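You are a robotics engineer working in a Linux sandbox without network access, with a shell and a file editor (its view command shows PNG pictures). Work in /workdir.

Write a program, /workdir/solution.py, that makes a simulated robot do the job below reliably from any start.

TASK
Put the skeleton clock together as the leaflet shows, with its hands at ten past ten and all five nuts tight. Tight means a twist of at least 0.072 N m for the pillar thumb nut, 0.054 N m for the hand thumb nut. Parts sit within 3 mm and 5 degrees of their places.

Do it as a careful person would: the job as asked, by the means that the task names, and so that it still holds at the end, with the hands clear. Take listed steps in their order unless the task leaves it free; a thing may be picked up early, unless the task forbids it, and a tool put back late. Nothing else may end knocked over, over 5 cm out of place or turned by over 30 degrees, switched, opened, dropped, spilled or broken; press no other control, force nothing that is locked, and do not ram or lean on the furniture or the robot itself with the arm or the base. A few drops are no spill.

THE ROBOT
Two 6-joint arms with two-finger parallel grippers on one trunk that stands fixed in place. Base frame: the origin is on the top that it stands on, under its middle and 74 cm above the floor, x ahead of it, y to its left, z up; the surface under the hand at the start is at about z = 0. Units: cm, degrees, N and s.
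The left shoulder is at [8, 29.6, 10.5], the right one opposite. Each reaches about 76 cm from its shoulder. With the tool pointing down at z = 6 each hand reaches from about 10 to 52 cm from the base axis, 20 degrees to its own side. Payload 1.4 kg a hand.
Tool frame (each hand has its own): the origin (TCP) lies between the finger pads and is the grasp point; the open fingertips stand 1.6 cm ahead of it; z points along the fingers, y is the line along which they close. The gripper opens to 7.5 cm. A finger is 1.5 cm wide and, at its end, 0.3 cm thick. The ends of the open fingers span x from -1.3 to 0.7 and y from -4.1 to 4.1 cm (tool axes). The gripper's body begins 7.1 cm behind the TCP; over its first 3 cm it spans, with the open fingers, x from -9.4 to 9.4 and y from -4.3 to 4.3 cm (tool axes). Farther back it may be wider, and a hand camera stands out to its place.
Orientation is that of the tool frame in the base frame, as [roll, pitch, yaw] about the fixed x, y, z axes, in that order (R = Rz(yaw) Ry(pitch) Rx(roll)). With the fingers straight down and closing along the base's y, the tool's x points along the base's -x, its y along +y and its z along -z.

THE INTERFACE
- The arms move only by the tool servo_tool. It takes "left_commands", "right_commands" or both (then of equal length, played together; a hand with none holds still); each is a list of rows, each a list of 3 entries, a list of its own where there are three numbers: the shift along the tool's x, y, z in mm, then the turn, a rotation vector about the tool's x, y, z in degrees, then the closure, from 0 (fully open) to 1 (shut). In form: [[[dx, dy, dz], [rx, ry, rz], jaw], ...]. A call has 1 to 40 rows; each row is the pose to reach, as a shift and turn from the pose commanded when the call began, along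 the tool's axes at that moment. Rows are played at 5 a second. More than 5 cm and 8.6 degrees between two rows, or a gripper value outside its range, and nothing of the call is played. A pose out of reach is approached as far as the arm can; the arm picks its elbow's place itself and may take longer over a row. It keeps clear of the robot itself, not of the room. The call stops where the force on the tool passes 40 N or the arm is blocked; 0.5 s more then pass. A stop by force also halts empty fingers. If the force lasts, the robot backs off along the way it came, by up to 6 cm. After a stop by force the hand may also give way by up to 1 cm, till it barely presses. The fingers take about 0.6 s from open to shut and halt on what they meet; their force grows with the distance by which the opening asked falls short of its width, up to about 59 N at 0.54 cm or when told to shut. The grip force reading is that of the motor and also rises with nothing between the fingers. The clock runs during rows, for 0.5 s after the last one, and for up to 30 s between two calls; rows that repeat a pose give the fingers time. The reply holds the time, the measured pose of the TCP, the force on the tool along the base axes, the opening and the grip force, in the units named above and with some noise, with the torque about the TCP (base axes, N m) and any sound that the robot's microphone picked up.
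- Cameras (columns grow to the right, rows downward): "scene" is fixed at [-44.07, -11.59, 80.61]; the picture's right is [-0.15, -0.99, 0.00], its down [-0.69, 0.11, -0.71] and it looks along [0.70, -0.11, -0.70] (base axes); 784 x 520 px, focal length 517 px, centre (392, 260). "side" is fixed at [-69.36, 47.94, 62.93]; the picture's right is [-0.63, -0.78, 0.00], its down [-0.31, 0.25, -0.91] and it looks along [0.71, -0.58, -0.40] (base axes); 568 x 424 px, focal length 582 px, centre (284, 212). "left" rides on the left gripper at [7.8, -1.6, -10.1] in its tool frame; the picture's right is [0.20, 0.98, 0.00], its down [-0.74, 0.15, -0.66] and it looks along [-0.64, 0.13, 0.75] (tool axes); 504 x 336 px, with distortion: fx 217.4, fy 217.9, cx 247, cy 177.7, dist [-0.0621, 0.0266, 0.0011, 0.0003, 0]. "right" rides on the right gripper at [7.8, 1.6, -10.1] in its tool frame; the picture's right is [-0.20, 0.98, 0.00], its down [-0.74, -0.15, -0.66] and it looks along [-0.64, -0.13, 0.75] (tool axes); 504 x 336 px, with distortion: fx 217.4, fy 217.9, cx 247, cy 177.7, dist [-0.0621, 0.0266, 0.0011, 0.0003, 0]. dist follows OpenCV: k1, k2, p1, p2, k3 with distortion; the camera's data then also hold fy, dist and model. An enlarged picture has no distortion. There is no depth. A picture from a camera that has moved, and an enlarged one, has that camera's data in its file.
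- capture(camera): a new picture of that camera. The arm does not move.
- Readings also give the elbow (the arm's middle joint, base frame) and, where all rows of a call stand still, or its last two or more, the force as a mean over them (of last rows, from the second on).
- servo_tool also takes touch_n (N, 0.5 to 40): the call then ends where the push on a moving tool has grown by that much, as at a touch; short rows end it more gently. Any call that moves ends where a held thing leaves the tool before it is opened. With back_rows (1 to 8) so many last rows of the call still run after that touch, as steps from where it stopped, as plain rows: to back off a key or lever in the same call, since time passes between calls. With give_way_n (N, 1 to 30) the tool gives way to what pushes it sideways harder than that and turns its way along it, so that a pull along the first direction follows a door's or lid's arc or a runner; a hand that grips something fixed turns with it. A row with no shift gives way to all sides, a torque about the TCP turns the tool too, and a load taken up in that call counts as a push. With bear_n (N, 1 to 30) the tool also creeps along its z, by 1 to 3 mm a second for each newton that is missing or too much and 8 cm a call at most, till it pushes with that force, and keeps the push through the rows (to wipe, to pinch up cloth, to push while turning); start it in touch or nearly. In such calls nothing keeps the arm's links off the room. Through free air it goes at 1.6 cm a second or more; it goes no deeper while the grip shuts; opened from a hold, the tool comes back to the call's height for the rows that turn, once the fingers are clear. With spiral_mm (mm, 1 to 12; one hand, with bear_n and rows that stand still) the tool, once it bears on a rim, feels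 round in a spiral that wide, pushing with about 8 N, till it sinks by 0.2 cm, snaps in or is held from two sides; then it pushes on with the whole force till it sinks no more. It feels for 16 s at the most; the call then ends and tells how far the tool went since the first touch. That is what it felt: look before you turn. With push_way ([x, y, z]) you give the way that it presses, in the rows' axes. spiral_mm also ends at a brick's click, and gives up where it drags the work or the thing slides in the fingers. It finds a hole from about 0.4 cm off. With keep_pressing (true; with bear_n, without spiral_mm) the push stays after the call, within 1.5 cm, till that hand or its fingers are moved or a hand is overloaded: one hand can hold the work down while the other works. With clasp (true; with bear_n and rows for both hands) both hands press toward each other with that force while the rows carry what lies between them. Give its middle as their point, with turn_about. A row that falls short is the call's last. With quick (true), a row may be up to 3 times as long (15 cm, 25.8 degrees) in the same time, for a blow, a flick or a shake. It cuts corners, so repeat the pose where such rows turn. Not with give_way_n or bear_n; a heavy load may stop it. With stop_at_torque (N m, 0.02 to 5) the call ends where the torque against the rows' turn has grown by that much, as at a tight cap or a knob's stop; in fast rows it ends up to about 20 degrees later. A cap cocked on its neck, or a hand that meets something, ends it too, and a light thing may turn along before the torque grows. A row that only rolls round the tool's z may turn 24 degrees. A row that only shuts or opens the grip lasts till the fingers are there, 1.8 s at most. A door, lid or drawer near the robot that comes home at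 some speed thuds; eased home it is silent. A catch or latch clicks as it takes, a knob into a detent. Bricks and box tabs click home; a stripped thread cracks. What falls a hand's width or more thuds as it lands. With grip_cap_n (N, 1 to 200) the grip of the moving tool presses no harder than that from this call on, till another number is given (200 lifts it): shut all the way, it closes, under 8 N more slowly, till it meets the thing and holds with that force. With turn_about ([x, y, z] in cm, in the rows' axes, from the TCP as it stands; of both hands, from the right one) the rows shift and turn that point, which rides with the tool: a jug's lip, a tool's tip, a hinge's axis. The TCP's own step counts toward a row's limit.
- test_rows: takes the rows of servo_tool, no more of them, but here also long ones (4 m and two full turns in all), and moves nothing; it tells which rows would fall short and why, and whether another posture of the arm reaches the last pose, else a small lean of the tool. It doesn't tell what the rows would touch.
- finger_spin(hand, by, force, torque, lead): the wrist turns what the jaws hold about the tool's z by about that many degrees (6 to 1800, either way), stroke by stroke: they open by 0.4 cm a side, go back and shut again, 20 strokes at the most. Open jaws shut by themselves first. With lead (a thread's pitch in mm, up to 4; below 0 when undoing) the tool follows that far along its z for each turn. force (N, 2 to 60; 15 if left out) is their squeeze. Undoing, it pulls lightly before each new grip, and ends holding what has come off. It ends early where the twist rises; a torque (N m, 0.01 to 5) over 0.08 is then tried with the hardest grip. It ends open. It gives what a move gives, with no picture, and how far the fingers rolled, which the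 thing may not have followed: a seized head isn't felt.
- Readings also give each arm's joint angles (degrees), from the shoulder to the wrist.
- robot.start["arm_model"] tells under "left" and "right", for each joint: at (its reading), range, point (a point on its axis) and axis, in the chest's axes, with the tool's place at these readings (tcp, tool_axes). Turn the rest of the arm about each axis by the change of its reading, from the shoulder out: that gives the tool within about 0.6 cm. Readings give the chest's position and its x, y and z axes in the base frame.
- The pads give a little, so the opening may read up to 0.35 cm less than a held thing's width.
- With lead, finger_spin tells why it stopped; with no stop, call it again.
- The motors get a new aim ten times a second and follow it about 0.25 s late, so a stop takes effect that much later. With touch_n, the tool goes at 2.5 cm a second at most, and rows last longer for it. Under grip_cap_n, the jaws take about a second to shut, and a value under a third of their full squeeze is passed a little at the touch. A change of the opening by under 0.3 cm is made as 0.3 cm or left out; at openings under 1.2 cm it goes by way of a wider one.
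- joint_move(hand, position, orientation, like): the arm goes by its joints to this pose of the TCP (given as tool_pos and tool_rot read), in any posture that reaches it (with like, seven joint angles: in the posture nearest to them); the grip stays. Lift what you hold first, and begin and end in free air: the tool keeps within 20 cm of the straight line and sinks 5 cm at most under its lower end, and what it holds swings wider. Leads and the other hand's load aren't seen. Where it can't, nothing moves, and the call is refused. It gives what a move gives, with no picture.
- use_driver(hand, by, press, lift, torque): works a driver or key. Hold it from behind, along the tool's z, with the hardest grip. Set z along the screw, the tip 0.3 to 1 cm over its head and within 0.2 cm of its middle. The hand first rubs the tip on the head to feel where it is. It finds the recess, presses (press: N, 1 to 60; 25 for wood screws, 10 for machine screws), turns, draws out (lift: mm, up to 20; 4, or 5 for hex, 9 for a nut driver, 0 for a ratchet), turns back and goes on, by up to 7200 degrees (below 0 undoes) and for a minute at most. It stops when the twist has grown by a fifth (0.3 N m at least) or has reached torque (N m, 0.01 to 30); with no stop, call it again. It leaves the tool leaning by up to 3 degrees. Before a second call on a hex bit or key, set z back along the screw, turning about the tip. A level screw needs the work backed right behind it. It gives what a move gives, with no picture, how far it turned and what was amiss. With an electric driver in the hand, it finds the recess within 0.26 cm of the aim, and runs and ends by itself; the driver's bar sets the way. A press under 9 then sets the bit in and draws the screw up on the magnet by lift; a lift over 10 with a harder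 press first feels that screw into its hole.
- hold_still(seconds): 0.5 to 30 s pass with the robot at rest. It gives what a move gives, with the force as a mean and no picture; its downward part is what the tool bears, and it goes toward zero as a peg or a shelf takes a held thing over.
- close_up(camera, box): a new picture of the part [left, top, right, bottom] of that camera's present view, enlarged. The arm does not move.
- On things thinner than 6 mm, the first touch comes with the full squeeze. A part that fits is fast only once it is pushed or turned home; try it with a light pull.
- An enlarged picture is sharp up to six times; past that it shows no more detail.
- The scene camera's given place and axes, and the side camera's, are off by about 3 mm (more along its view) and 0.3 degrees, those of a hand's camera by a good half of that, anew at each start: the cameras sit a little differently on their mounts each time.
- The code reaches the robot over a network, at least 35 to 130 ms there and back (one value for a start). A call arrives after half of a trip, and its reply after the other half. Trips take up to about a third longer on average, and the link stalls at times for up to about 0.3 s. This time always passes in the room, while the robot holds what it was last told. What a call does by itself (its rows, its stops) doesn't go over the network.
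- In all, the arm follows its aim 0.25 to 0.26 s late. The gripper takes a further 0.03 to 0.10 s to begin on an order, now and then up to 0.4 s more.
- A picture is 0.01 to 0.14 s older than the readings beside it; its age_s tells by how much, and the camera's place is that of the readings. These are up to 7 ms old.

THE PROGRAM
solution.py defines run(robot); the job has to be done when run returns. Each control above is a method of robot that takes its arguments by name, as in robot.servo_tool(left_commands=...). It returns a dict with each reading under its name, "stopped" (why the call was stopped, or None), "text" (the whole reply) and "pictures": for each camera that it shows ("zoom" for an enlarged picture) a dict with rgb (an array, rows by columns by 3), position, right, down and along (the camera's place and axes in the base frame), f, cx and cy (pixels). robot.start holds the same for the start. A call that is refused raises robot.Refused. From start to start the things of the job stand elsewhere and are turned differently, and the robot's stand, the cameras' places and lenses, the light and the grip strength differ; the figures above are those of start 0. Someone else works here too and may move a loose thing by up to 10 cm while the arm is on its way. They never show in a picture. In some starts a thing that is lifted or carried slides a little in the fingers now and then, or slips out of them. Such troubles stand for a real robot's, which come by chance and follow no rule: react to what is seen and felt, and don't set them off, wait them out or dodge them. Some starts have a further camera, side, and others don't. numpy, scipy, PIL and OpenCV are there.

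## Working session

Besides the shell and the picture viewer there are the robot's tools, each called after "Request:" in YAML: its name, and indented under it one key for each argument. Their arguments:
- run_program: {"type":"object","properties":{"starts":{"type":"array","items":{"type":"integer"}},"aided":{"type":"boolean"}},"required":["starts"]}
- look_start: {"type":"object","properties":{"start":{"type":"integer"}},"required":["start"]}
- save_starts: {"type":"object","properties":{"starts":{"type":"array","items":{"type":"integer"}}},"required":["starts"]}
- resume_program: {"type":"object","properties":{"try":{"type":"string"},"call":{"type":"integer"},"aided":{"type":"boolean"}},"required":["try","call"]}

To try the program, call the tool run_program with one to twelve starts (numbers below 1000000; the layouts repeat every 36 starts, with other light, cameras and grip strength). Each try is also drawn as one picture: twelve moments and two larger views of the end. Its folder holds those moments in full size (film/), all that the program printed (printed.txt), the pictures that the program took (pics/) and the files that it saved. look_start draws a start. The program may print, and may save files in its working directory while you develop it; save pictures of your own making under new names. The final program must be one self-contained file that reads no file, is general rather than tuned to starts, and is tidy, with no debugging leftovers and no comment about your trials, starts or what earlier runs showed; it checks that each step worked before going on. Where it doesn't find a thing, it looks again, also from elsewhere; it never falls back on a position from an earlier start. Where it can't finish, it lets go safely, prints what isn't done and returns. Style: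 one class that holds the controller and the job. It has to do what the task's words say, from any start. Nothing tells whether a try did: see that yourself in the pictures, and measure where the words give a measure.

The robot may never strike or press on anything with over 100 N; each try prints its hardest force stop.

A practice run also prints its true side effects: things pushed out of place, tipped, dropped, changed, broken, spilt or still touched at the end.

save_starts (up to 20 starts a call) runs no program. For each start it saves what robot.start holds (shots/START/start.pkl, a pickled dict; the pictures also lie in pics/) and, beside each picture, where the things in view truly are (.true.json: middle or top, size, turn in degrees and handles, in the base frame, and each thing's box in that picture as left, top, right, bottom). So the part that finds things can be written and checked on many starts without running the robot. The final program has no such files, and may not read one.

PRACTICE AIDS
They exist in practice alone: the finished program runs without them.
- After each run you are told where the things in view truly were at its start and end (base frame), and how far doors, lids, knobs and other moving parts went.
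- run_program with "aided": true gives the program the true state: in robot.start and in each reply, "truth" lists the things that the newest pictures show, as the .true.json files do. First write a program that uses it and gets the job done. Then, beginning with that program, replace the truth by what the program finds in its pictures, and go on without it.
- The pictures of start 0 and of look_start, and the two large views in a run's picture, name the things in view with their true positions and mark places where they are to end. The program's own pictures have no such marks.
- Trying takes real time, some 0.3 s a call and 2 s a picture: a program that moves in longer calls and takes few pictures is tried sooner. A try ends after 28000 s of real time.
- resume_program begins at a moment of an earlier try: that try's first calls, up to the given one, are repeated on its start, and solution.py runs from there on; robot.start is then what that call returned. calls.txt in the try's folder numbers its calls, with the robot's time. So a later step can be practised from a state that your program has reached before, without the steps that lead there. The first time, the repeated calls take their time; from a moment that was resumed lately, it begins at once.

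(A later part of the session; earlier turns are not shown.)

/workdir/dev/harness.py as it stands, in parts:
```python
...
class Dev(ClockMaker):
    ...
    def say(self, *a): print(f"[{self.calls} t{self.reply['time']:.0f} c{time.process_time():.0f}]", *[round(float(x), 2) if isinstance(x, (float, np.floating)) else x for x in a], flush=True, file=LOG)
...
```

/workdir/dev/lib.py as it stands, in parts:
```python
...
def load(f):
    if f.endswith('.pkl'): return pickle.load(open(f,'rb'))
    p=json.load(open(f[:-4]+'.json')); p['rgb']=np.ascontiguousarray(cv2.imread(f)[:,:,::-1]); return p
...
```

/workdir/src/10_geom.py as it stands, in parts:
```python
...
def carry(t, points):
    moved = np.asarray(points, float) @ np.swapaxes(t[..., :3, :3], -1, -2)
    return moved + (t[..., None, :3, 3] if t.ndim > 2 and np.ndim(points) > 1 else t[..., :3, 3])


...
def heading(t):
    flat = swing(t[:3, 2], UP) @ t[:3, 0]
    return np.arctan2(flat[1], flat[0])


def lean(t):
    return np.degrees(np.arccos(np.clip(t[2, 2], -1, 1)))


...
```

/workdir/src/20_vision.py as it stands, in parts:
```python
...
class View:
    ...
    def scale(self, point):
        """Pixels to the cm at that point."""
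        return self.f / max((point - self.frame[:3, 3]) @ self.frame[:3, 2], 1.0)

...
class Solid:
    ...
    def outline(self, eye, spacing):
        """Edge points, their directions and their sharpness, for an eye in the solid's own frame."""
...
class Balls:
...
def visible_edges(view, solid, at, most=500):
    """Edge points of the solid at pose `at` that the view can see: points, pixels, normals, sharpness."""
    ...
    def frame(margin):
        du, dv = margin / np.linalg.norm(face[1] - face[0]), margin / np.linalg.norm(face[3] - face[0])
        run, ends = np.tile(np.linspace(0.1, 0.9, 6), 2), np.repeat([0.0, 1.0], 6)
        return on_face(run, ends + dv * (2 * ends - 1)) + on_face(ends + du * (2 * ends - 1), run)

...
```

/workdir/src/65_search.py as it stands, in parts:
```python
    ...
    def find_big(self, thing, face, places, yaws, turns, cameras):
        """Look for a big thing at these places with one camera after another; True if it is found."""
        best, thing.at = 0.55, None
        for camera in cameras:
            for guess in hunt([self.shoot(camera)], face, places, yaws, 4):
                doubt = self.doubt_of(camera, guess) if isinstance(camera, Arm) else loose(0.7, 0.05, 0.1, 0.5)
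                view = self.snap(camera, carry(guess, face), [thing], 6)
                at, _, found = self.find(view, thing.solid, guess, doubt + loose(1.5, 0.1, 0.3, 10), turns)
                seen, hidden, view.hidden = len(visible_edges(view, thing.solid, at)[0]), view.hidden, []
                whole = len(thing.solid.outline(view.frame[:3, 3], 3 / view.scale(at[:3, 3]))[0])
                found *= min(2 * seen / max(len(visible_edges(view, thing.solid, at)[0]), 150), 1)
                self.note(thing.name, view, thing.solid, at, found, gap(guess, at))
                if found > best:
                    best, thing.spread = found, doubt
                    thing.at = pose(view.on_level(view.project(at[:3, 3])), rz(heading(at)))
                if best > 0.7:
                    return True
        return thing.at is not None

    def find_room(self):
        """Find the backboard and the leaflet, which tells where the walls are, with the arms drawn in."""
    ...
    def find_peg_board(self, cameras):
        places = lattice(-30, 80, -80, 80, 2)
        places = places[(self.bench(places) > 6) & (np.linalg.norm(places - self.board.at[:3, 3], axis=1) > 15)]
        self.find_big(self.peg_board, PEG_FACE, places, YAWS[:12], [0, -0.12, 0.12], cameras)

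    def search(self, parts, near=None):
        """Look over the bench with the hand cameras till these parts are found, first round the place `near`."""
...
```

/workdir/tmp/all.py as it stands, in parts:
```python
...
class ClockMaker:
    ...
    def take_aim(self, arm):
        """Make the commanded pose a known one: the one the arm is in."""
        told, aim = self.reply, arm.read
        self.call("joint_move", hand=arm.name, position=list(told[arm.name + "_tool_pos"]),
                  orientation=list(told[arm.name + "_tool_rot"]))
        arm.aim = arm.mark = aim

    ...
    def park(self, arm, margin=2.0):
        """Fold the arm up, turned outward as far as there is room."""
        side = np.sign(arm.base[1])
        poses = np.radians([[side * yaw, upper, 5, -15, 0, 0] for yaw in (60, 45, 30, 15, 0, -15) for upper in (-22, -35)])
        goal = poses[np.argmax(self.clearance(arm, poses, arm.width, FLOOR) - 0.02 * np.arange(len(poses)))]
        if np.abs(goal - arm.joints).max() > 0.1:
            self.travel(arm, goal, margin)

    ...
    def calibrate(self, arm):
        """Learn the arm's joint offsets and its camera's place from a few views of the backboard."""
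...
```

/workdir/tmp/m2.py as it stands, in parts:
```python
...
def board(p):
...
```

```bash
cd /workdir && cat src/80_job.py dev/harness.py dev/p1.py dev/mk.sh dev/lib.py dev/view.py tmp/v1.py
```

```text
    # ------------------------------------------------------------ handling a part

    def pick(self, arm, part, hold):
        arm.opening = part.width + 2.0
        self.travel(arm, self.line(arm, part.at @ hold, shifted(part.at @ hold, UP * 6))[-1])
        if not self.see_part(arm, part):
            raise Trouble(f"the {part.name} is not where it was")
        for rise in (1.0, 0, 0, 0):
            self.stroke(arm, shifted(part.at @ hold, UP * rise), 2.5 - rise / 2)
            if not self.see_part(arm, part):
                raise Trouble(f"the {part.name} is not where it was")
            miss = gap(arm.tool, part.at @ hold)[:3]
            self.say("pick miss", miss)
            if rise == 0 and np.hypot(*miss[:2]) < 0.15 and abs(miss[2]) < 0.1:
                break
        grasp, meant = inverse(arm.tool) @ part.at, inverse(hold)
        self.set_jaws(arm, 0.0, grip_cap_n=35)
        self.say("width", arm.width, self.reply[arm.name + "_finger_force"])
        if not -0.45 < arm.width - part.width < 0.3:
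            raise Trouble(f"the fingers did not get the {part.name}")
        grasp[:3, :3] = swing(grasp[:3, 2], unit(grasp[:3, 2] * [1, 0, 1])) @ grasp[:3, :3]
        grasp[1, 3] = meant[1, 3]
        arm.held, arm.grasp = part, grasp
        self.glide(arm, shifted(arm.goal, UP * 4), 0.8)
        self.see_held(arm)

    def let_go(self, arm, rise):
        part, arm.held = arm.held, None
        part.spread = loose(0.15, 0.1, 1.0, 2.0 * part.keyed)
        self.set_jaws(arm, part.width + 0.9)
        self.glide(arm, shifted(arm.goal, UP * rise), 0.8)

    def set_down(self, arm, at):
        """Stand the held part on the table."""
        part = arm.held
        self.travel(arm, self.line(arm, at @ inverse(arm.grasp), shifted(at @ inverse(arm.grasp), UP * 4))[-1])
        self.see_held(arm)
        self.stroke(arm, shifted(at, UP * 0.6) @ inverse(arm.grasp))
        self.stroke(arm, shifted(at, UP * -0.25) @ inverse(arm.grasp))
        self.say("set down", part.at[:3, 3] - at[:3, 3])
        self.let_go(arm, 5)
        if not self.see_part(arm, part):
            raise Trouble(f"the {part.name} is not where it was set down")

    def circle(self, arm, reach):
        """Take the held part once round the last goal, so that it finds the pin on whose tip it rests."""
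        pivot, angles = arm.goal @ arm.grasp, np.linspace(0, 2 * np.pi, 13) + self.random.uniform(0, 2 * np.pi)
        steps = [reach * np.array([np.cos(a), np.sin(a), 0, 0, 0, 0.12 * arm.held.keyed * np.sin(2 * a)]) for a in angles]
        tools = np.array([nudged(pivot, step) for step in [steps[0] / 2, *steps, steps[0] / 2, np.zeros(6)]])
        self.follow(arm, arm.solve(tools @ inverse(arm.grasp)))

    def thread(self, arm, turn):
        """Put the held part over its pin and bring it down to its seat; `turn` is its pose there on the board."""
        part, board = arm.held, self.board.at

        def tool(height):
            return board @ shifted(turn, UP * height) @ inverse(arm.grasp)

        def look():
            nonlocal board
            board = self.see_board(arm)
            self.see_held(arm, 0.05)
            off = gap(turn, inverse(board) @ part.at)
            self.say("off", off * [1, 1, 1, 57, 57, 57], self.reply[arm.name + "_ft_force"])
            return off

        def passes(gate):
            for reach in (0, 0.1, 0.18, 0.26):
                self.glide(arm, tool(gate - 0.6), 0.3)
                if reach:
                    self.circle(arm, reach)
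                if look()[2] < gate - (0.18 if part.twist else 0.28):
                    return True
            return False

        first = part.gates[0]
        self.travel(arm, self.line(arm, tool(first), tool(first + 3))[-1])
        look()
        for attempt in range(6):
            self.stroke(arm, tool(first + 0.35))
            if np.hypot(*look()[:2]) < 0.1 + 0.03 * attempt and passes(first):
                break
        else:
            raise Trouble(f"the {part.name} does not go onto its pin")
        if part.twist:
            return np.zeros(6)
        for gate in part.gates[1:]:
            self.glide(arm, tool(gate + 0.3), 0.5)
            look()
            if not passes(gate):
                raise Trouble(f"the {part.name} does not go onto its pin")
        self.glide(arm, tool(-0.15), 0.5)
        return look()

    def fit_part(self, part):
        for _ in range(4):
            arm, hold, at, final = self.plan(part)
            self.say("plan", part.name, arm.name, final, at[:3, 3], lean(hold @ pose(axes=FLIP)), np.degrees(arm.solve(part.at @ hold)), np.degrees(arm.solve(at @ hold)))
            self.park(self.arms[1 - self.arms.index(arm)])
            self.pick(arm, part, hold)
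            if not final:
                self.set_down(arm, at)
                continue
            off = self.thread(arm, inverse(self.board.at) @ at)
            self.let_go(arm, max(part.gates[0] - part.low + 1.5, 3))
            part.seated, part.at = True, self.board.at @ nudged(inverse(self.board.at) @ at, off * [0, 0, 1, 0, 0, 0])
            if part.twist:
                self.screw(part)
            return

    def sweep(self, nut):
        """The arm, the tool's pitch and the widest range of yaws with which to turn the nut."""
        yaws, seat, options = np.radians(np.arange(0, 720, 5)), self.board.at @ nut.seat, []
        for arm in self.arms:
            for pitch in np.radians([0, 6, 12, 20, 30]):
                joints = arm.solve(seat @ pinch(0.3, pitch, yaws))
                free = (arm.slack(joints) > 2.5) & (arm.slack(arm.solve(seat @ pinch(1.3, pitch, yaws))) > 0)
                if free.any():
                    free[free] = self.clearance(arm, joints[free], nut.width + 1.4, skip=[nut, *self.arms]) > 0.1
                runs = np.flatnonzero(np.diff([0, *free, 0])).reshape(-1, 2)
                for start, end in runs:
                    busy = np.linalg.norm(arm.tool[:3, 3] - seat[:3, 3]) < 10
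                    options.append((yaws[end - 1] - yaws[start] - 3 * pitch + busy, arm, pitch, yaws[end - 1], yaws[start]))
        if not options or max(o[3] - o[4] for o in options) < 0.6:
            raise Trouble(f"no room to turn the {nut.name}")
        return max((o for o in options if o[3] - o[4] >= 0.6), key=lambda o: o[0])[1:]

    def twist(self, arm):
        """The torque against a roll, beyond friction: by the wrist's lag and by the reading, whichever is less."""
        lag = np.degrees(arm.read - arm.aim)[5]
        return min(0.115 * (lag - 0.65), self.reply[arm.name + "_moment"][2] - 0.02)

    def screw(self, nut):
        """Run the nut down with a light grip that slips when it is home, then tighten it by feel."""
        arm, pitch, first, last = self.sweep(nut)
        self.say("span", arm.name, np.degrees([pitch, first, last]))
        self.park(self.arms[1 - self.arms.index(arm)])
        board = self.board.at

        def tool(yaw):
            return board @ nut.seat @ pinch(0.3, pitch, yaw)

        def roll(start, end, pace, **options):
            arm.mark = arm.read
            return self.follow(arm, self.paced(arm, [arm.joints, *arm.solve(tool(np.linspace(start, end, 24)[1:]))], pace), **options)

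        yaw = (first + last) / 2
        arm.opening = nut.width + 1.4
        self.travel(arm, self.line(arm, tool(yaw), shifted(tool(yaw), UP * 3))[-1], 1.0)
        board = self.see_board(arm)
        self.stroke(arm, tool(yaw), 2.0)
        tight, heights = 0, []
        for _ in range(int(np.radians(4000) / (first - last))):
            roll(yaw, first, 3.8)
            board = self.see_board(arm)
            heights.append(self.see_seated(arm, nut, board, heights[-1] if heights else 0.3)[2])
            self.set_jaws(arm, 0.0, grip_cap_n=30)
            end = max(last, first - 1.0) if tight else last
            free = roll(first, end, 1.0 if tight else 3.0, stop_at_torque=1.3 * nut.twist)
            yaw = first + wrap(heading(inverse(board @ nut.seat) @ arm.tool @ pose(axes=FLIP)) - (first + last) / 2) - (first - last) / 2
            self.say("stroke", heights[-1], free, np.degrees(first - yaw), np.degrees(arm.read - arm.aim)[5], self.reply[arm.name + "_moment"], self.reply[arm.name + "_ft_force"], arm.width, gap(tool(yaw), arm.tool)[:3] @ arm.tool[:3, :3])
            tight += not free
            self.set_jaws(arm, nut.width + 1.4)
            if tight == 4:
                self.glide(arm, shifted(tool(yaw), UP * 3), 0.8)
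                return
        raise Trouble(f"the {nut.name} does not get tight")

    def see_seated(self, arm, part, board, height=0.0):
        """How far the part on its pin is from its seat, in the board's axes."""
        view = self.snap(arm, carry(board @ part.seat, part.solid.corners), [part], 0.8)
        seen, _, found = self.find(view, part.solid, shifted(board @ part.seat, UP * height), loose(0.03, 0.16, 0.5, 3 * part.keyed))
        self.note("seated", view, part.solid, seen, found, gap(board @ part.seat, seen))
        return gap(part.seat, inverse(board) @ seen)

import pickle, os, time, traceback
np.set_printoptions(precision=2, suppress=True, linewidth=200)
NAMES = {'barrel':'mainspring barrel','large wheel':'large clock wheel','copper wheel':'copper clock wheel','anchor':'clock anchor','escape wheel':'escape wheel','front plate':'clock front plate','minute wheel':'minute wheel','cannon pinion':'cannon pinion','hour wheel':'hour wheel','dial':'clock dial','hour hand':'hour hand','minute hand':'minute hand','hand nut':'hand thumb nut'}
LOG = open('log.txt', 'w') if os.path.basename(os.getcwd()) != 'workdir' else None
def guard(f):
    def run(robot):
        try: f(robot); print('done')
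        except Exception as e:
            traceback.print_exc(file=LOG); LOG.flush(); print('FAILED', repr(e), [l.name + ':' + str(l.lineno) for l in traceback.extract_tb(e.__traceback__)[-3:]])
    return run
class Dev(ClockMaker):
    calls = 0; shots = 0
    def call(self, control, **a):
        self.calls += 1
        r = super().call(control, **a)
        if control == 'close_up': self.shots += 1
        elif r['stopped'] or 'short' in r['text'] or control not in ('servo_tool', 'joint_move') or 'sound' in r['text'] or 'click' in r['text']: print('   !!', self.calls, control, r['stopped'], '|', ' '.join(l for l in r['text'].split('\n') if not l.startswith(('left_', 'right_', 'chest')))[:600], file=LOG)
        return r
    def say(self, *a): print(f"[{self.calls} t{self.reply['time']:.0f} c{time.process_time():.0f}]", *[round(float(x), 2) if isinstance(x, (float, np.floating)) else x for x in a], flush=True, file=LOG)
    def note(self, name, view, solid, at, found, step):
        self.say('  see', name, found, step * [1, 1, 1, 57, 57, 57])
        k = 1.5; im = cv2.resize(view.rgb, None, fx=k, fy=k, interpolation=cv2.INTER_CUBIC)
        for (u, v) in (visible_edges(view, solid, at)[1] + .5) * k - .5: cv2.circle(im, (int(u * 16), int(v * 16)), 12, (255, 0, 255), -1, cv2.LINE_AA, 4)
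        os.makedirs('o', exist_ok=True); cv2.imwrite(f'o/{self.calls:04d}.jpg', im[:, :, ::-1])
        pickle.dump(dict(name=name, shot=self.shots, frame=view.frame, told=view.told, at=at, found=found, joints=[a.joints for a in self.arms], reads=[a.read for a in self.arms], widths=[a.width for a in self.arms], truth=self.reply.get('truth'), f=view.f, centre=view.centre, png=cv2.imencode('.png', view.rgb)[1]), open(f'o/{self.calls:04d}.pkl', 'wb'))
    def keep(self):
        d = {k: v for k, v in self.__dict__.items() if not callable(v) and k not in ('robot', 'reply', 'lenses', 'arms', 'things', 'parts', 'board', 'leaflet', 'peg_board')}
        d['T'] = [{k: v for k, v in t.__dict__.items() if k in ('at', 'spread', 'seated')} for t in self.things]
        d['A'] = [{**a.__dict__, 'held': a.held and self.things.index(a.held)} for a in self.arms]
        d['start'] = self.start
        pickle.dump(d, open(f'state_{self.calls}.pkl', 'wb')); self.say('KEEP', self.calls)
    @classmethod
    def resume(cls, robot, f):
        d = pickle.load(open(f, 'rb')); fake = type('R', (), dict(start=d['start']))
        c = cls(fake); c.robot, c.reply = robot, robot.start
        for t, s in zip(c.things, d.pop('T')): t.__dict__.update(s)
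        for a, s in zip(c.arms, d.pop('A')): a.__dict__.update(s); a.held = a.held and c.things[a.held]
        c.__dict__.update(d); return c
    def __init__(self, robot):
        super().__init__(robot); self.start = robot.start
    def cheat(self):
        th = list(self.start['truth']); allth = pickle.load(open('/workdir/tmp/allth.pkl', 'rb'))
        s = min(allth, key=lambda k: sum(np.linalg.norm(np.subtract(t['centre'], [u['centre'] for u in allth[k] if u['name'] == t['name']] or [[99] * 3]), axis=1).min() for t in th))
        th = list(allth[s]); self.leaflet.at = pickle.load(open('/workdir/tmp/leaf.pkl', 'rb'))[s]
        if LOG:
            for u in (60, 230, 400):
                for v in (110, 270):
                    for t in self.call('close_up', camera='scene', box=[u, v, u + 260, v + 172]).get('truth', []):
                        if 'nut' in t['name'] and not any(o['name'] == t['name'] and o['centre'] == t['centre'] for o in th): th.append(t)
        def tp(t, mid=(0, 0)):
            R = rz(np.radians(t['yaw'])); return pose(np.array([*t['centre'][:2], t['foot_top_z'][0]]) - R @ [*mid, 0], R)
        self.board.at = tp([t for t in th if t['name'] == 'clock backboard'][0])
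        for p in self.parts:
            m = [t for t in th if t['name'] == NAMES.get(p.name, 'pillar thumb nut')]
            if m:
                th.remove(m[0]); p.at = tp(m[0], {'anchor': (.55, 0), 'hour hand': (0, 1.45), 'minute hand': (0, 2.35)}.get(p.name, (0, 0))); p.spread = loose(.3, .1, .5, 3 * p.keyed)
        L = self.leaflet.at; self.walls = np.array([[*-L[:3, 1], L[:3, 1] @ L[:3, 3] + 11]])
        self.say('layout', s, 'missing', [p.name for p in self.parts if p.at is None])
@guard
def run(robot):
    c=Dev(robot); c.cheat()
    for a in c.arms: c.take_aim(a)
    for a in c.arms: c.park(a,3)
    for a in c.arms:
        c.calibrate(a); c.say('offset',np.degrees(a.offset),a.shift*[1,1,1,57,57,57]); c.park(a)
    for p in c.parts[:6]:
        c.keep(); c.fit_part(p)
    c.keep()
    part=c.parts[7]; k=min(c.parts[6:9],key=lambda p:np.linalg.norm(p.at[:2,3]-[40,-10])); part.at,k.at=k.at,part.at
    arm,hold,at,final=c.plan(part); c.say(arm.name,final); c.park(c.arms[1-c.arms.index(arm)]); c.pick(arm,part,hold)
    turn=inverse(c.board.at)@at; board=c.board.at
    def tool(h): return board@shifted(turn,UP*h)@inverse(arm.grasp)
    def look():
        nonlocal board
        board=c.see_board(arm); c.see_held(arm,.05); off=gap(turn,inverse(board)@part.at); c.say('off',off*[1,1,1,57,57,57],c.reply[arm.name+'_ft_force'],np.degrees(arm.read)); return off
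    g=part.gates[0]; c.travel(arm,c.line(arm,tool(g),tool(g+3))[-1]); look()
    for i in range(5):
        c.stroke(arm,tool(g+.35))
        if np.hypot(*look()[:2])<.07: break
    c.glide(arm,shifted(arm.goal,-UP*1.0),.3); look(); c.keep()
    for i in range(3):
        c.call('finger_spin',hand=arm.name,by=360,force=10,lead=1.0,torque=.08); c.say(c.reply['text'][:900])
        v=c.snap(arm,carry(board@turn,part.solid.corners),[part],1.5); s=c.find(v,part.solid,board@shifted(turn,UP*.4),loose(.1,.4,2,0)); c.note('nut',v,part.solid,s[0],s[2],gap(board@turn,s[0]))
#!/bin/bash
cd /workdir; cat src/*.py dev/harness.py "$@" > solution.py; python3 -m py_compile solution.py
import glob,pickle,sys,json,time
_src=''.join(open(_f).read() for _f in sorted(glob.glob('/workdir/src/*.py'))); open('/workdir/tmp/all.py','w').write(_src); exec(compile(_src,'/workdir/tmp/all.py','exec'))
sys.path.insert(0,'/workdir/dev'); from view import sheet
np.set_printoptions(precision=3,suppress=True,linewidth=170)
def load(f):
    if f.endswith('.pkl'): return pickle.load(open(f,'rb'))
    p=json.load(open(f[:-4]+'.json')); p['rgb']=np.ascontiguousarray(cv2.imread(f)[:,:,::-1]); return p
def draw(view,items,k=2,gain=1.0,crop=False):
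    im=cv2.resize(np.clip(view.rgb*float(gain),0,255).astype(np.uint8),None,fx=k,fy=k,interpolation=cv2.INTER_CUBIC); al=[]
    for solid,at,*col in items:
        _,px,n,sh=visible_edges(view,solid,at,most=3000); al.append(px)
        for (u,v),s in zip((px+.5)*k-.5,sh): cv2.circle(im,(int(u*16),int(v*16)),12,col[0] if col else ((255,0,255) if s==1 else (0,255,255)),-1,cv2.LINE_AA,4)
    if crop and len(np.vstack(al)):
        al=np.vstack(al)*k; a=np.maximum(al.min(0)-25,0).astype(int); b=(al.max(0)+25).astype(int); im=im[a[1]:b[1],a[0]:b[0]]
    return im
def save(im,f='/workdir/tmp/a.png'): cv2.imwrite(f,im[:,:,::-1])
def refine_dims(build,params,obs,free,iters=4,spread=None):
    """obs: list of [view,pose,cov]; bundle adjustment of named params."""
    for it in range(iters):
        S=build(params); H=np.eye(len(free))/0.2**2; g=np.zeros(len(free)); sc=[]
        Ss=[build({**params,k:params[k]+1e-4}) for k in free]
        for o in obs:
            view,at,cov=o[:3]
            at,_,s=fit([view],S,at,cov,reach=3/view.scale(at[:3,3]),mean=o[3] if len(o)>3 else None); o[1]=at; sc.append(s)
            eye=carry(inverse(at),view.frame[:3,3]); sp=max(3.0/view.scale(carry(at,S.middle)),S.radius/80)
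            allp=S.outline(eye,sp)[0]; pts,px,n,sh=visible_edges(view,S,at,most=10000)
            from scipy.spatial import cKDTree
            idx=cKDTree(allp).query(pts)[1]
            pl,cl=edge_peaks(view,px,n,8); sig=np.where(sh<1,max(.05*view.scale(at[:3,3]),1),2.0 if it<iters/2 else 1.0)
            lk=cl*np.exp(-.5*(pl/sig[:,None])**2); w=lk.sum(1); e=(lk*pl).sum(1)/(w+1e-9); w=sh*w/(w+.25)/sig**2
            Jp=[]
            for S2 in Ss:
                p2=S2.outline(eye,sp)[0]
                Jp.append(((view.project(carry(at,p2[idx]))-px)*n).sum(1)/1e-4 if len(p2)==len(allp) else np.zeros(len(px)))
            Jp=np.array(Jp).T
            Jx=np.array([((view.project(carry(nudged(at,np.eye(6)[i]*1e-4),pts))-px)*n).sum(1)/1e-4 for i in range(6)]).T
            Hxx=Jx.T@(Jx*w[:,None])+np.linalg.inv(cov); Hxp=Jx.T@(Jp*w[:,None]); K=np.linalg.solve(Hxx,Hxp)
            gx=Jx.T@(w*e)+(np.linalg.inv(cov)@gap(at,o[3]) if len(o)>3 else 0)
            H+=Jp.T@(Jp*w[:,None])-Hxp.T@K; g+=Jp.T@(w*e)-K.T@gx
        d=np.linalg.solve(H,g)
        for k,x in zip(free,d): params[k]+=x
        print('it',it,'score',np.mean(sc).round(3),'max step',np.abs(d).max().round(3))
    sd=np.sqrt(np.diag(np.linalg.inv(H)))
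    print(', '.join(f'{k}={params[k]:.3f}'+(f'(±{s:.2f})' if s>.015 else '') for k,s in zip(free,sd)))
    return params
def tpose(t,mid=(0,0)):
    R=rz(np.radians(t['yaw'])); return pose(np.array([*t['centre'][:2],t['foot_top_z'][0]])-R@[*mid,0],R)
def obs_of(name):
    out=[]
    for d in sorted(glob.glob('/workdir/runs/010_*')):
        for i,t in enumerate(pickle.load(open(d+'/truth.pkl','rb'))):
            if t['name']==name and t['tilt']<2:
                for c in('scene','side'):
                    try: out.append((View(load(f'{d}/{i:02d}_{c}.pkl')),t,d[-7:]+c))
                    except FileNotFoundError: pass
    return out
def rectify(v,T,half,z,k):
    a=np.arange(-half,half,1/k); X,Y=np.meshgrid(a,-a); px=v.project(carry(T,np.stack([X,Y,X*0+z],-1))).astype(np.float32)
    im=cv2.remap(v.rgb,px,None,cv2.INTER_CUBIC).copy()
    for g in range(-int(half),int(half)+1):
        for h in range(-int(half),int(half)+1): cv2.circle(im,(int((g+half)*k),int((half-h)*k)),2,(255,0,255) if g and h else (0,0,255),-1)
    return im
import pickle,cv2,numpy as np,glob,sys,os
def sheet(ims,out,cols=3,w=504,labels=None):
    T=[]
    for i,im in enumerate(ims):
        h=int(w*2/3); s=min(w/im.shape[1],h/im.shape[0]); t=np.zeros((h,w,3),np.uint8)
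        r=cv2.resize(im,None,fx=s,fy=s,interpolation=cv2.INTER_AREA if s<1 else cv2.INTER_CUBIC) if abs(s-1)>.02 else im
        r=r[:h,:w]; t[:r.shape[0],:r.shape[1]]=r
        if labels: cv2.putText(t,labels[i],(3,14),0,.5,(255,0,255),1)
        T.append(t)
    while len(T)%cols: T.append(np.zeros_like(T[0]))
    cv2.imwrite(out,np.vstack([np.hstack(T[i:i+cols]) for i in range(0,len(T),cols)])[:,:,::-1])
if __name__=='__main__':
    out,cols,w=sys.argv[1],int(sys.argv[2]),int(sys.argv[3]); fs=sys.argv[4:]
    sheet([pickle.load(open(f,'rb'))['rgb'] if f.endswith('pkl') else cv2.imread(f)[:,:,::-1] for f in fs],out,cols,w,[os.path.basename(f)[:-4] for f in fs])
exec(open('/workdir/dev/lib.py').read())
def obs(f):
    d=pickle.load(open(f,'rb')); F=d['frame']
    v=View(dict(rgb=cv2.imdecode(d['png'],1),f=d['f'],cx=d['centre'][0]+.5,cy=d['centre'][1]+.5,position=F[:3,3],right=F[:3,0],down=F[:3,1],along=F[:3,2]),F)
    return v,d
if __name__=='__main__':
    ims=[]
    for n,S in ((285,CANNON),(299,CANNON),(321,HOUR_WHEEL),(341,HOUR_WHEEL),(411,HOUR_HAND),(446,MINUTE_HAND)):
        v,d=obs(f'runs/025_start4/o/{n:04d}.pkl'); im=draw(v,[(S,d['at'])],k=2,gain=1.5,crop=True); print(im.shape,v.scale(d['at'][:3,3]))
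        k=520/max(im.shape[:2]); im=cv2.resize(im,None,fx=k,fy=k); c=np.zeros((520,520,3),np.uint8); c[:im.shape[0],:im.shape[1]]=im; ims.append(c)
    save(np.vstack([np.hstack(ims[:3]),np.hstack(ims[3:])]))
```

View /workdir/start0/pics/000_scene.png

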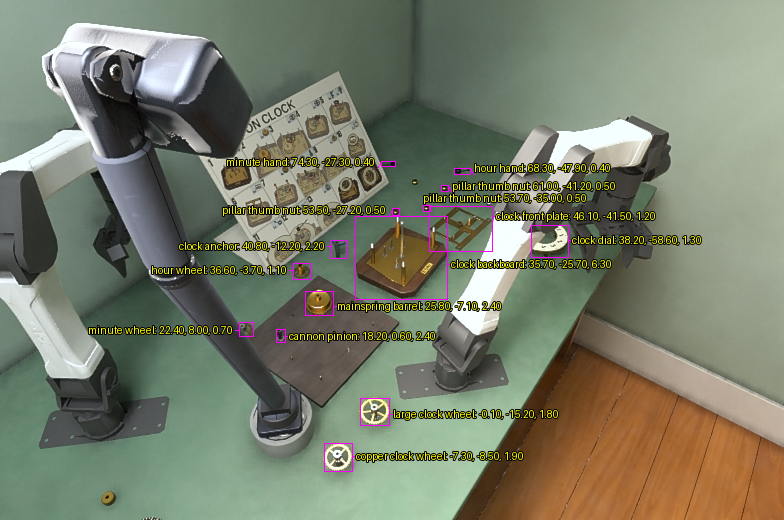

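```bash
cd /workdir && python3 - <<'E'
import pickle
a=pickle.load(open('tmp/allth.pkl','rb'))
for t in a[0]: print(t)
E
ls runs; ls runs/019_start4 | head -20; du -sh runs; df -h /workdir | tail -1
```

```text
{'name': 'clock backboard', 'centre': [35.7, -25.7, 6.3], 'size': [18.0, 15.0, 12.7], 'yaw': -41.0, 'tilt': 0, 'foot_top_z': [0.0, 12.7], 'box': [211, 189, 278, 253]}
{'name': 'mainspring barrel', 'centre': [25.8, -7.1, 2.4], 'size': [5.2, 5.2, 2.8], 'yaw': -145.0, 'tilt': 0, 'foot_top_z': [1.0, 3.8], 'box': [189, 260, 215, 280]}
{'name': 'large clock wheel', 'centre': [-0.1, -15.2, 1.8], 'size': [4.6, 4.6, 3.5], 'yaw': 16.0, 'tilt': 0, 'foot_top_z': [0.0, 3.5], 'box': [298, 299, 324, 318]}
{'name': 'copper clock wheel', 'centre': [-7.3, -8.5, 1.9], 'size': [4.0, 4.0, 3.8], 'yaw': -47.0, 'tilt': 0, 'foot_top_z': [0.0, 3.8], 'box': [298, 328, 323, 350]}
{'name': 'escape wheel', 'centre': [24.2, -40.3, 2.2], 'size': [2.8, 2.8, 4.3], 'yaw': -174.0, 'tilt': 0, 'foot_top_z': [0.0, 4.3], 'box': [315, 219, 328, 237]}
{'name': 'clock anchor', 'centre': [40.8, -12.2, 2.2], 'size': [2.2, 3.3, 4.3], 'yaw': -20.0, 'tilt': 0, 'foot_top_z': [0.0, 4.3], 'box': [178, 229, 192, 248]}
{'name': 'clock front plate', 'centre': [46.1, -41.5, 1.2], 'size': [13.8, 9.8, 2.4], 'yaw': -49.0, 'tilt': 0, 'foot_top_z': [0.0, 2.4], 'box': [248, 198, 291, 219]}
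{'name': 'cannon pinion', 'centre': [18.2, 0.6, 2.4], 'size': [1.3, 1.3, 2.7], 'yaw': -7.0, 'tilt': 0, 'foot_top_z': [1.0, 3.7], 'box': [185, 287, 193, 302]}
{'name': 'minute wheel', 'centre': [22.4, 8.0, 0.7], 'size': [3.2, 3.2, 1.3], 'yaw': 151.0, 'tilt': 0, 'foot_top_z': [0.0, 1.3], 'box': [136, 302, 154, 314]}
{'name': 'hour wheel', 'centre': [36.6, -3.7, 1.1], 'size': [3.4, 3.4, 2.2], 'yaw': 110.0, 'tilt': 0, 'foot_top_z': [0.0, 2.2], 'box': [155, 253, 172, 267]}
{'name': 'clock dial', 'centre': [38.2, -58.6, 1.3], 'size': [11.6, 11.6, 2.5], 'yaw': -166.0, 'tilt': 0, 'foot_top_z': [0.0, 2.5], 'box': [315, 185, 342, 204]}
{'name': 'hour hand', 'centre': [68.3, -47.9, 0.4], 'size': [1.9, 4.8, 0.8], 'yaw': -175.0, 'tilt': 0, 'foot_top_z': [0.0, 0.8], 'box': [235, 178, 248, 183]}
{'name': 'minute hand', 'centre': [74.3, -27.3, 0.4], 'size': [1.4, 6.1, 0.8], 'yaw': -1.0, 'tilt': 0, 'foot_top_z': [0.0, 0.8]}
{'name': 'pillar thumb nut', 'centre': [53.7, -35.0, 0.5], 'size': [1.6, 1.6, 0.9], 'yaw': 143.0, 'tilt': 0, 'foot_top_z': [0.0, 0.9]}
{'name': 'pillar thumb nut', 'centre': [53.5, -27.2, 0.5], 'size': [1.6, 1.6, 0.9], 'yaw': 26.0, 'tilt': 0, 'foot_top_z': [0.0, 0.9]}
{'name': 'pillar thumb nut', 'centre': [61.0, -41.2, 0.5], 'size': [1.6, 1.6, 0.9], 'yaw': 29.0, 'tilt': 0, 'foot_top_z': [0.0, 0.9]}
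003_start1
004_start4
005_start4
006_start4
007_start0
007_start1
007_start2
007_start3
008_start29
009_start29
010_start0
010_start12
010_start20
010_start24
010_start3
010_start33
010_start5
010_start7
011_start29
011_start4
012_start29
013_start29
014_start29
015_start29
015_start4
016_start29
017_start29
018_start29
019_start4
020_start4
021_start4
022_start4
023_start4
024_start4
025_start4
026_start4
027_start4
028_start4
029_start4
030_start4
calls.txt
film
film.png
log.txt
o
pics
printed.txt
solution.py
state_117.pkl
state_143.pkl
state_171.pkl
state_207.pkl
state_34.pkl
state_62.pkl
state_91.pkl
1.2G	runs
/dev/vda        252G  2.8G   79G   4% /
```

```bash
cd /workdir && python3 - <<'E'
s=open('dev/harness.py').read()
s=s.replace("    def keep(self):","""    def blob(self, view, points, score, solid, at):
        name = next((p.name for p in self.parts if p.solid is solid), None)
        self.say('  blob', points.mean(0)[:2], len(points), name, score, None if at is None else carry(at, solid.middle), None if at is None else lean(at))
        os.makedirs('b', exist_ok=True)
        pickle.dump(dict(name=name, points=points, frame=view.frame, at=at, found=score, f=view.f, centre=view.centre, peg=self.peg_board.at, hidden=view.hidden, png=cv2.imencode('.png', view.rgb)[1]), open(f'b/{self.calls:04d}.pkl', 'wb'))
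    def keep(self):""")
open('dev/harness.py','w').write(s)
s=open('src/65_search.py').read()
s=s.replace("""                whole = len(thing.solid.outline(view.frame[:3, 3], 3 / view.scale(at[:3, 3]))[0])
""","").replace("seen, hidden, view.hidden = len(visible_edges(view, thing.solid, at)[0]), view.hidden, []","seen, view.hidden = len(visible_edges(view, thing.solid, at)[0]), []")
open('src/65_search.py','w').write(s)
E
cat > dev/p4.py <<'E'
@guard
def run(robot):
    c=Dev(robot)
    for a in c.arms: c.take_aim(a)
    c.find_room(); c.say('board',c.board.at[:3,3],np.degrees(heading(c.board.at)),'leaflet',c.leaflet.at[:3,3],np.degrees(heading(c.leaflet.at)))
    c.find_peg_board([n for n in ('scene','side') if n in c.lenses]); c.say('peg',None if c.peg_board.at is None else c.peg_board.at[:3,3])
    for a in c.arms: c.park(a,3)
    for a in c.arms:
        c.calibrate(a); c.say('offset',np.degrees(a.offset),a.shift*[1,1,1,57,57,57]); c.park(a)
    c.keep()
    c.search(c.parts); c.keep()
    for p in c.parts: c.say(p.name,None if p.at is None else (carry(p.at,p.solid.middle),round(lean(p.at)),round(np.degrees(heading(p.at)))))
    print('missing',[p.name for p in c.parts if p.at is None])
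E
dev/mk.sh dev/p4.py; python3 - <<'E'
import pickle,json
d=pickle.load(open('/workdir/shots/0/start.pkl','rb')); print(d.keys()); print(d['pictures']['scene'].keys())
E
```

```text
dict_keys(['stopped', 'text', 'time', 'left_tool_pos', 'left_tool_rot', 'left_ft_force', 'left_moment', 'left_width', 'left_finger_force', 'left_joint angles', 'left_elbow', 'right_tool_pos', 'right_tool_rot', 'right_ft_force', 'right_moment', 'right_width', 'right_finger_force', 'right_joint angles', 'right_elbow', 'chest position', 'chest axes', 'pictures', 'arm_model'])
dict_keys(['position', 'right', 'down', 'along', 'f', 'cx', 'cy', 'age_s', 'rgb'])
```

Request:
run_program:
  starts: [0,1,2,3]

```text
start 0: the program ran to its end; ended at 58 s after 38 calls; force stops 0; side effects: none; picture: runs/031_start0/film.png
truly, at the start (base frame, cm): clock backboard middle [35.7, -25.7, 6.3], turned -41.0 degrees; mainspring barrel middle [25.8, -7.1, 2.4], turned -145.0 degrees; large clock wheel middle [-0.1, -15.2, 1.8], turned 16.0 degrees; copper clock wheel middle [-7.3, -8.5, 1.9], turned -47.0 degrees; escape wheel middle [24.2, -40.3, 2.2], turned -174.0 degrees; clock anchor middle [40.8, -12.2, 2.2], turned -20.0 degrees; clock front plate middle [46.1, -41.5, 1.2], turned -49.0 degrees; cannon pinion middle [18.2, 0.6, 2.4], turned -7.0 degrees; minute wheel middle [22.4, 8.0, 0.7], turned 151.0 degrees; hour wheel middle [36.6, -3.7, 1.1], turned 110.0 degrees; clock dial middle [38.2, -58.6, 1.3], turned -166.0 degrees; hour hand middle [68.3, -47.9, 0.4], turned -175.0 degrees; minute hand middle [74.3, -27.3, 0.4], turned -1.0 degrees; pillar thumb nut middle [53.7, -35.0, 0.5], turned 143.0 degrees; pillar thumb nut middle [53.5, -27.2, 0.5], turned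 26.0 degrees; pillar thumb nut middle [61.0, -41.2, 0.5], turned 29.0 degrees
truly, at the end (base frame, cm): clock backboard middle [35.7, -25.7, 6.3], turned -41.0 degrees; mainspring barrel middle [25.8, -7.1, 2.4], turned -145.0 degrees; large clock wheel middle [-0.1, -15.2, 1.8], turned 16.0 degrees; copper clock wheel middle [-7.3, -8.5, 1.9], turned -47.0 degrees; escape wheel middle [24.2, -40.3, 2.2], turned -174.0 degrees; clock anchor middle [40.8, -12.2, 2.2], turned -20.0 degrees; clock front plate middle [46.1, -41.5, 1.2], turned -49.0 degrees; cannon pinion middle [18.2, 0.6, 2.4], turned -7.0 degrees; minute wheel middle [22.4, 8.0, 0.7], turned 151.0 degrees; hour wheel middle [36.6, -3.7, 1.1], turned 110.0 degrees; clock dial middle [38.2, -58.6, 1.3], turned -166.0 degrees; hour hand middle [68.3, -47.9, 0.4], turned -175.0 degrees; minute hand middle [74.3, -27.3, 0.4], turned -1.0 degrees; pillar thumb nut middle [53.5, -27.2, 0.5], turned 26.0 degrees; pillar thumb nut middle [64.8, -34.1, 0.5], turned 38.0 degrees; hand thumb nut middle [53.1, -50.7, 0.5], turned -15.0 degrees
missing ['barrel', 'large wheel', 'copper wheel', 'anchor', 'escape wheel', 'front plate', 'pillar nut 1', 'pillar nut 2', 'pillar nut 3', 'pillar nut 4', 'minute wheel', 'cannon pinion', 'hour wheel', 'dial', 'hour hand', 'minute hand', 'hand nut']
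done

start 1: the program ran to its end; ended at 57 s after 38 calls; force stops 0; side effects: none; picture: runs/031_start1/film.png
truly, at the start (base frame, cm): clock backboard middle [30.6, 20.7, 6.3], turned -88.0 degrees; mainspring barrel middle [12.5, 55.7, 1.4], turned 75.0 degrees; large clock wheel middle [39.0, 43.6, 2.8], turned -12.0 degrees; copper clock wheel middle [16.2, 28.7, 1.9], turned 94.0 degrees; escape wheel middle [41.9, 10.3, 2.2], turned -70.0 degrees; clock anchor middle [45.8, 59.9, 2.2], turned -48.0 degrees; clock front plate middle [15.6, 11.8, 1.2], turned -86.0 degrees; cannon pinion middle [46.4, 41.8, 1.4], turned 91.0 degrees; minute wheel middle [17.4, 22.9, 0.7], turned 72.0 degrees; hour wheel middle [50.9, 51.8, 1.1], turned 140.0 degrees; clock dial middle [13.2, -4.7, 1.3], turned 179.0 degrees; hour hand middle [50.8, -15.7, 0.4], turned -7.0 degrees; minute hand middle [23.2, -16.0, 0.4], turned -10.0 degrees; pillar thumb nut middle [44.9, 15.7, 0.5], turned 151.0 degrees; pillar thumb nut middle [26.7, -3.7, 0.5], turned 135.0 degrees; pillar thumb nut middle [44.4, 3.4, 0.5], turned 75.0 degrees
truly, at the end (base frame, cm): clock backboard middle [30.6, 20.7, 6.3], turned -88.0 degrees; mainspring barrel middle [12.5, 55.7, 1.4], turned 75.0 degrees; large clock wheel middle [39.0, 43.6, 2.8], turned -12.0 degrees; copper clock wheel middle [16.2, 28.7, 1.9], turned 94.0 degrees; escape wheel middle [41.9, 10.3, 2.2], turned -70.0 degrees; clock anchor middle [45.8, 59.9, 2.2], turned -48.0 degrees; clock front plate middle [15.6, 11.8, 1.2], turned -86.0 degrees; cannon pinion middle [46.4, 41.8, 1.4], turned 91.0 degrees; minute wheel middle [17.4, 22.9, 0.7], turned 72.0 degrees; hour wheel middle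 [50.9, 51.8, 1.1], turned 140.0 degrees; clock dial middle [13.2, -4.7, 1.3], turned 179.0 degrees; hour hand middle [50.8, -15.7, 0.4], turned -7.0 degrees; minute hand middle [23.2, -16.0, 0.4], turned -10.0 degrees; pillar thumb nut middle [44.9, 15.7, 0.5], turned 151.0 degrees; pillar thumb nut middle [26.7, -3.7, 0.5], turned 135.0 degrees; pillar thumb nut middle [44.4, 3.4, 0.5], turned 75.0 degrees
missing ['barrel', 'large wheel', 'copper wheel', 'anchor', 'escape wheel', 'front plate', 'pillar nut 1', 'pillar nut 2', 'pillar nut 3', 'pillar nut 4', 'minute wheel', 'cannon pinion', 'hour wheel', 'dial', 'hour hand', 'minute hand', 'hand nut']
done

start 2: the program ran to its end; ended at 66 s after 43 calls; force stops 0; side effects: none; picture: runs/031_start2/film.png
truly, at the start (base frame, cm): clock backboard middle [19.9, -8.7, 6.3], turned 7.0 degrees; mainspring barrel middle [35.2, 37.3, 1.4], turned 82.0 degrees; large clock wheel middle [51.9, 16.5, 1.8], turned -122.0 degrees; copper clock wheel middle [11.7, 8.9, 1.9], turned -146.0 degrees; escape wheel middle [36.4, -8.3, 2.2], turned -117.0 degrees; clock anchor middle [33.5, 16.5, 3.2], turned -65.0 degrees; clock front plate middle [30.7, -27.3, 1.2], turned 89.0 degrees; cannon pinion middle [43.6, 28.1, 2.4], turned -71.0 degrees; minute wheel middle [47.1, -0.3, 0.7], turned -36.0 degrees; hour wheel middle [40.6, -0.5, 1.1], turned 0.0 degrees; clock dial middle [19.5, -47.1, 1.3], turned -16.0 degrees; hour hand middle [43.2, -45.2, 0.4], turned 12.0 degrees; minute hand middle [37.1, -54.8, 0.4], turned 141.0 degrees; pillar thumb nut middle [35.9, -1.4, 0.5], turned 166.0 degrees; pillar thumb nut middle [43.0, -10.6, 0.5], turned 103.0 degrees; pillar thumb nut middle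 [43.2, -28.0, 0.5], turned 23.0 degrees
truly, at the end (base frame, cm): clock backboard middle [19.9, -8.7, 6.3], turned 7.0 degrees; mainspring barrel middle [35.2, 37.3, 1.4], turned 82.0 degrees; large clock wheel middle [51.9, 16.5, 1.8], turned -122.0 degrees; copper clock wheel middle [11.7, 8.9, 1.9], turned -146.0 degrees; escape wheel middle [36.4, -8.3, 2.2], turned -117.0 degrees; clock anchor middle [33.5, 16.5, 3.2], turned -65.0 degrees; clock front plate middle [30.7, -27.3, 1.2], turned 89.0 degrees; cannon pinion middle [43.6, 28.1, 2.4], turned -71.0 degrees; minute wheel middle [47.1, -0.3, 0.7], turned -36.0 degrees; hour wheel middle [40.6, -0.5, 1.1], turned 0.0 degrees; clock dial middle [19.5, -47.1, 1.3], turned -16.0 degrees; minute hand middle [37.1, -54.8, 0.4], turned 141.0 degrees; pillar thumb nut middle [35.9, -1.4, 0.5], turned 166.0 degrees; pillar thumb nut middle [43.0, -10.6, 0.5], turned 103.0 degrees; hand thumb nut middle [30.3, -44.0, 0.5], turned -131.0 degrees; tuning dial middle [28.8, 59.5, 1.3], turned -90.0 degrees
missing ['barrel', 'large wheel', 'copper wheel', 'anchor', 'escape wheel', 'front plate', 'pillar nut 1', 'pillar nut 2', 'pillar nut 3', 'pillar nut 4', 'minute wheel', 'cannon pinion', 'hour wheel', 'dial', 'hour hand', 'minute hand', 'hand nut']
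done

start 3: the program ran to its end; ended at 71 s after 46 calls; force stops 0; side effects: none; picture: runs/031_start3/film.png
truly, at the start (base frame, cm): clock backboard middle [25.5, -8.1, 6.3], turned 5.0 degrees; mainspring barrel middle [43.1, 29.3, 2.2], turned 163.0 degrees; large clock wheel middle [26.6, 10.1, 2.8], turned -64.0 degrees; copper clock wheel middle [46.8, 19.3, 1.9], turned -85.0 degrees; escape wheel middle [7.8, 15.3, 2.2], turned -150.0 degrees; clock anchor middle [18.0, 33.2, 2.2], turned -9.0 degrees; clock front plate middle [29.4, -30.1, 1.2], turned -76.0 degrees; cannon pinion middle [38.2, -11.2, 1.4], turned 73.0 degrees; minute wheel middle [13.9, 21.3, 0.7], turned 140.0 degrees; hour wheel middle [13.3, 7.6, 1.1], turned -15.0 degrees; clock dial middle [18.9, -48.0, 1.3], turned -40.0 degrees; hour hand middle [50.3, -47.2, 0.4], turned -31.0 degrees; minute hand middle [39.3, -53.8, 0.4], turned -10.0 degrees; pillar thumb nut middle [48.9, -17.1, 0.5], turned 130.0 degrees; pillar thumb nut middle [47.5, -10.4, 0.5], turned -172.0 degrees; pillar thumb nut middle [45.0, -21.2, 0.5], turned -151.0 degrees
truly, at the end (base frame, cm): clock backboard middle [25.5, -8.1, 6.3], turned 5.0 degrees; mainspring barrel middle [43.1, 29.3, 2.2], turned 163.0 degrees; large clock wheel middle [26.6, 10.1, 2.8], turned -64.0 degrees; copper clock wheel middle [46.8, 19.3, 1.9], turned -85.0 degrees; escape wheel middle [7.8, 15.3, 2.2], turned -150.0 degrees; clock anchor middle [18.0, 33.2, 2.2], turned -9.0 degrees; clock front plate middle [29.4, -30.1, 1.2], turned -76.0 degrees; cannon pinion middle [38.2, -11.2, 1.4], turned 73.0 degrees; minute wheel middle [13.9, 21.3, 0.7], turned 140.0 degrees; hour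 wheel middle [13.3, 7.6, 1.1], turned -15.0 degrees; clock dial middle [18.9, -48.0, 1.3], turned -40.0 degrees; hour hand middle [50.3, -47.2, 0.4], turned -31.0 degrees; minute hand middle [39.3, -53.8, 0.4], turned -10.0 degrees; pillar thumb nut middle [48.9, -17.1, 0.5], turned 130.0 degrees; pillar thumb nut middle [41.7, -30.9, 0.5], turned -112.0 degrees; hand thumb nut middle [49.7, -28.7, 0.5], turned 92.0 degrees
missing ['barrel', 'large wheel', 'copper wheel', 'anchor', 'escape wheel', 'front plate', 'pillar nut 1', 'pillar nut 2', 'pillar nut 3', 'pillar nut 4', 'minute wheel', 'cannon pinion', 'hour wheel', 'dial', 'hour hand', 'minute hand', 'hand nut']
done
```

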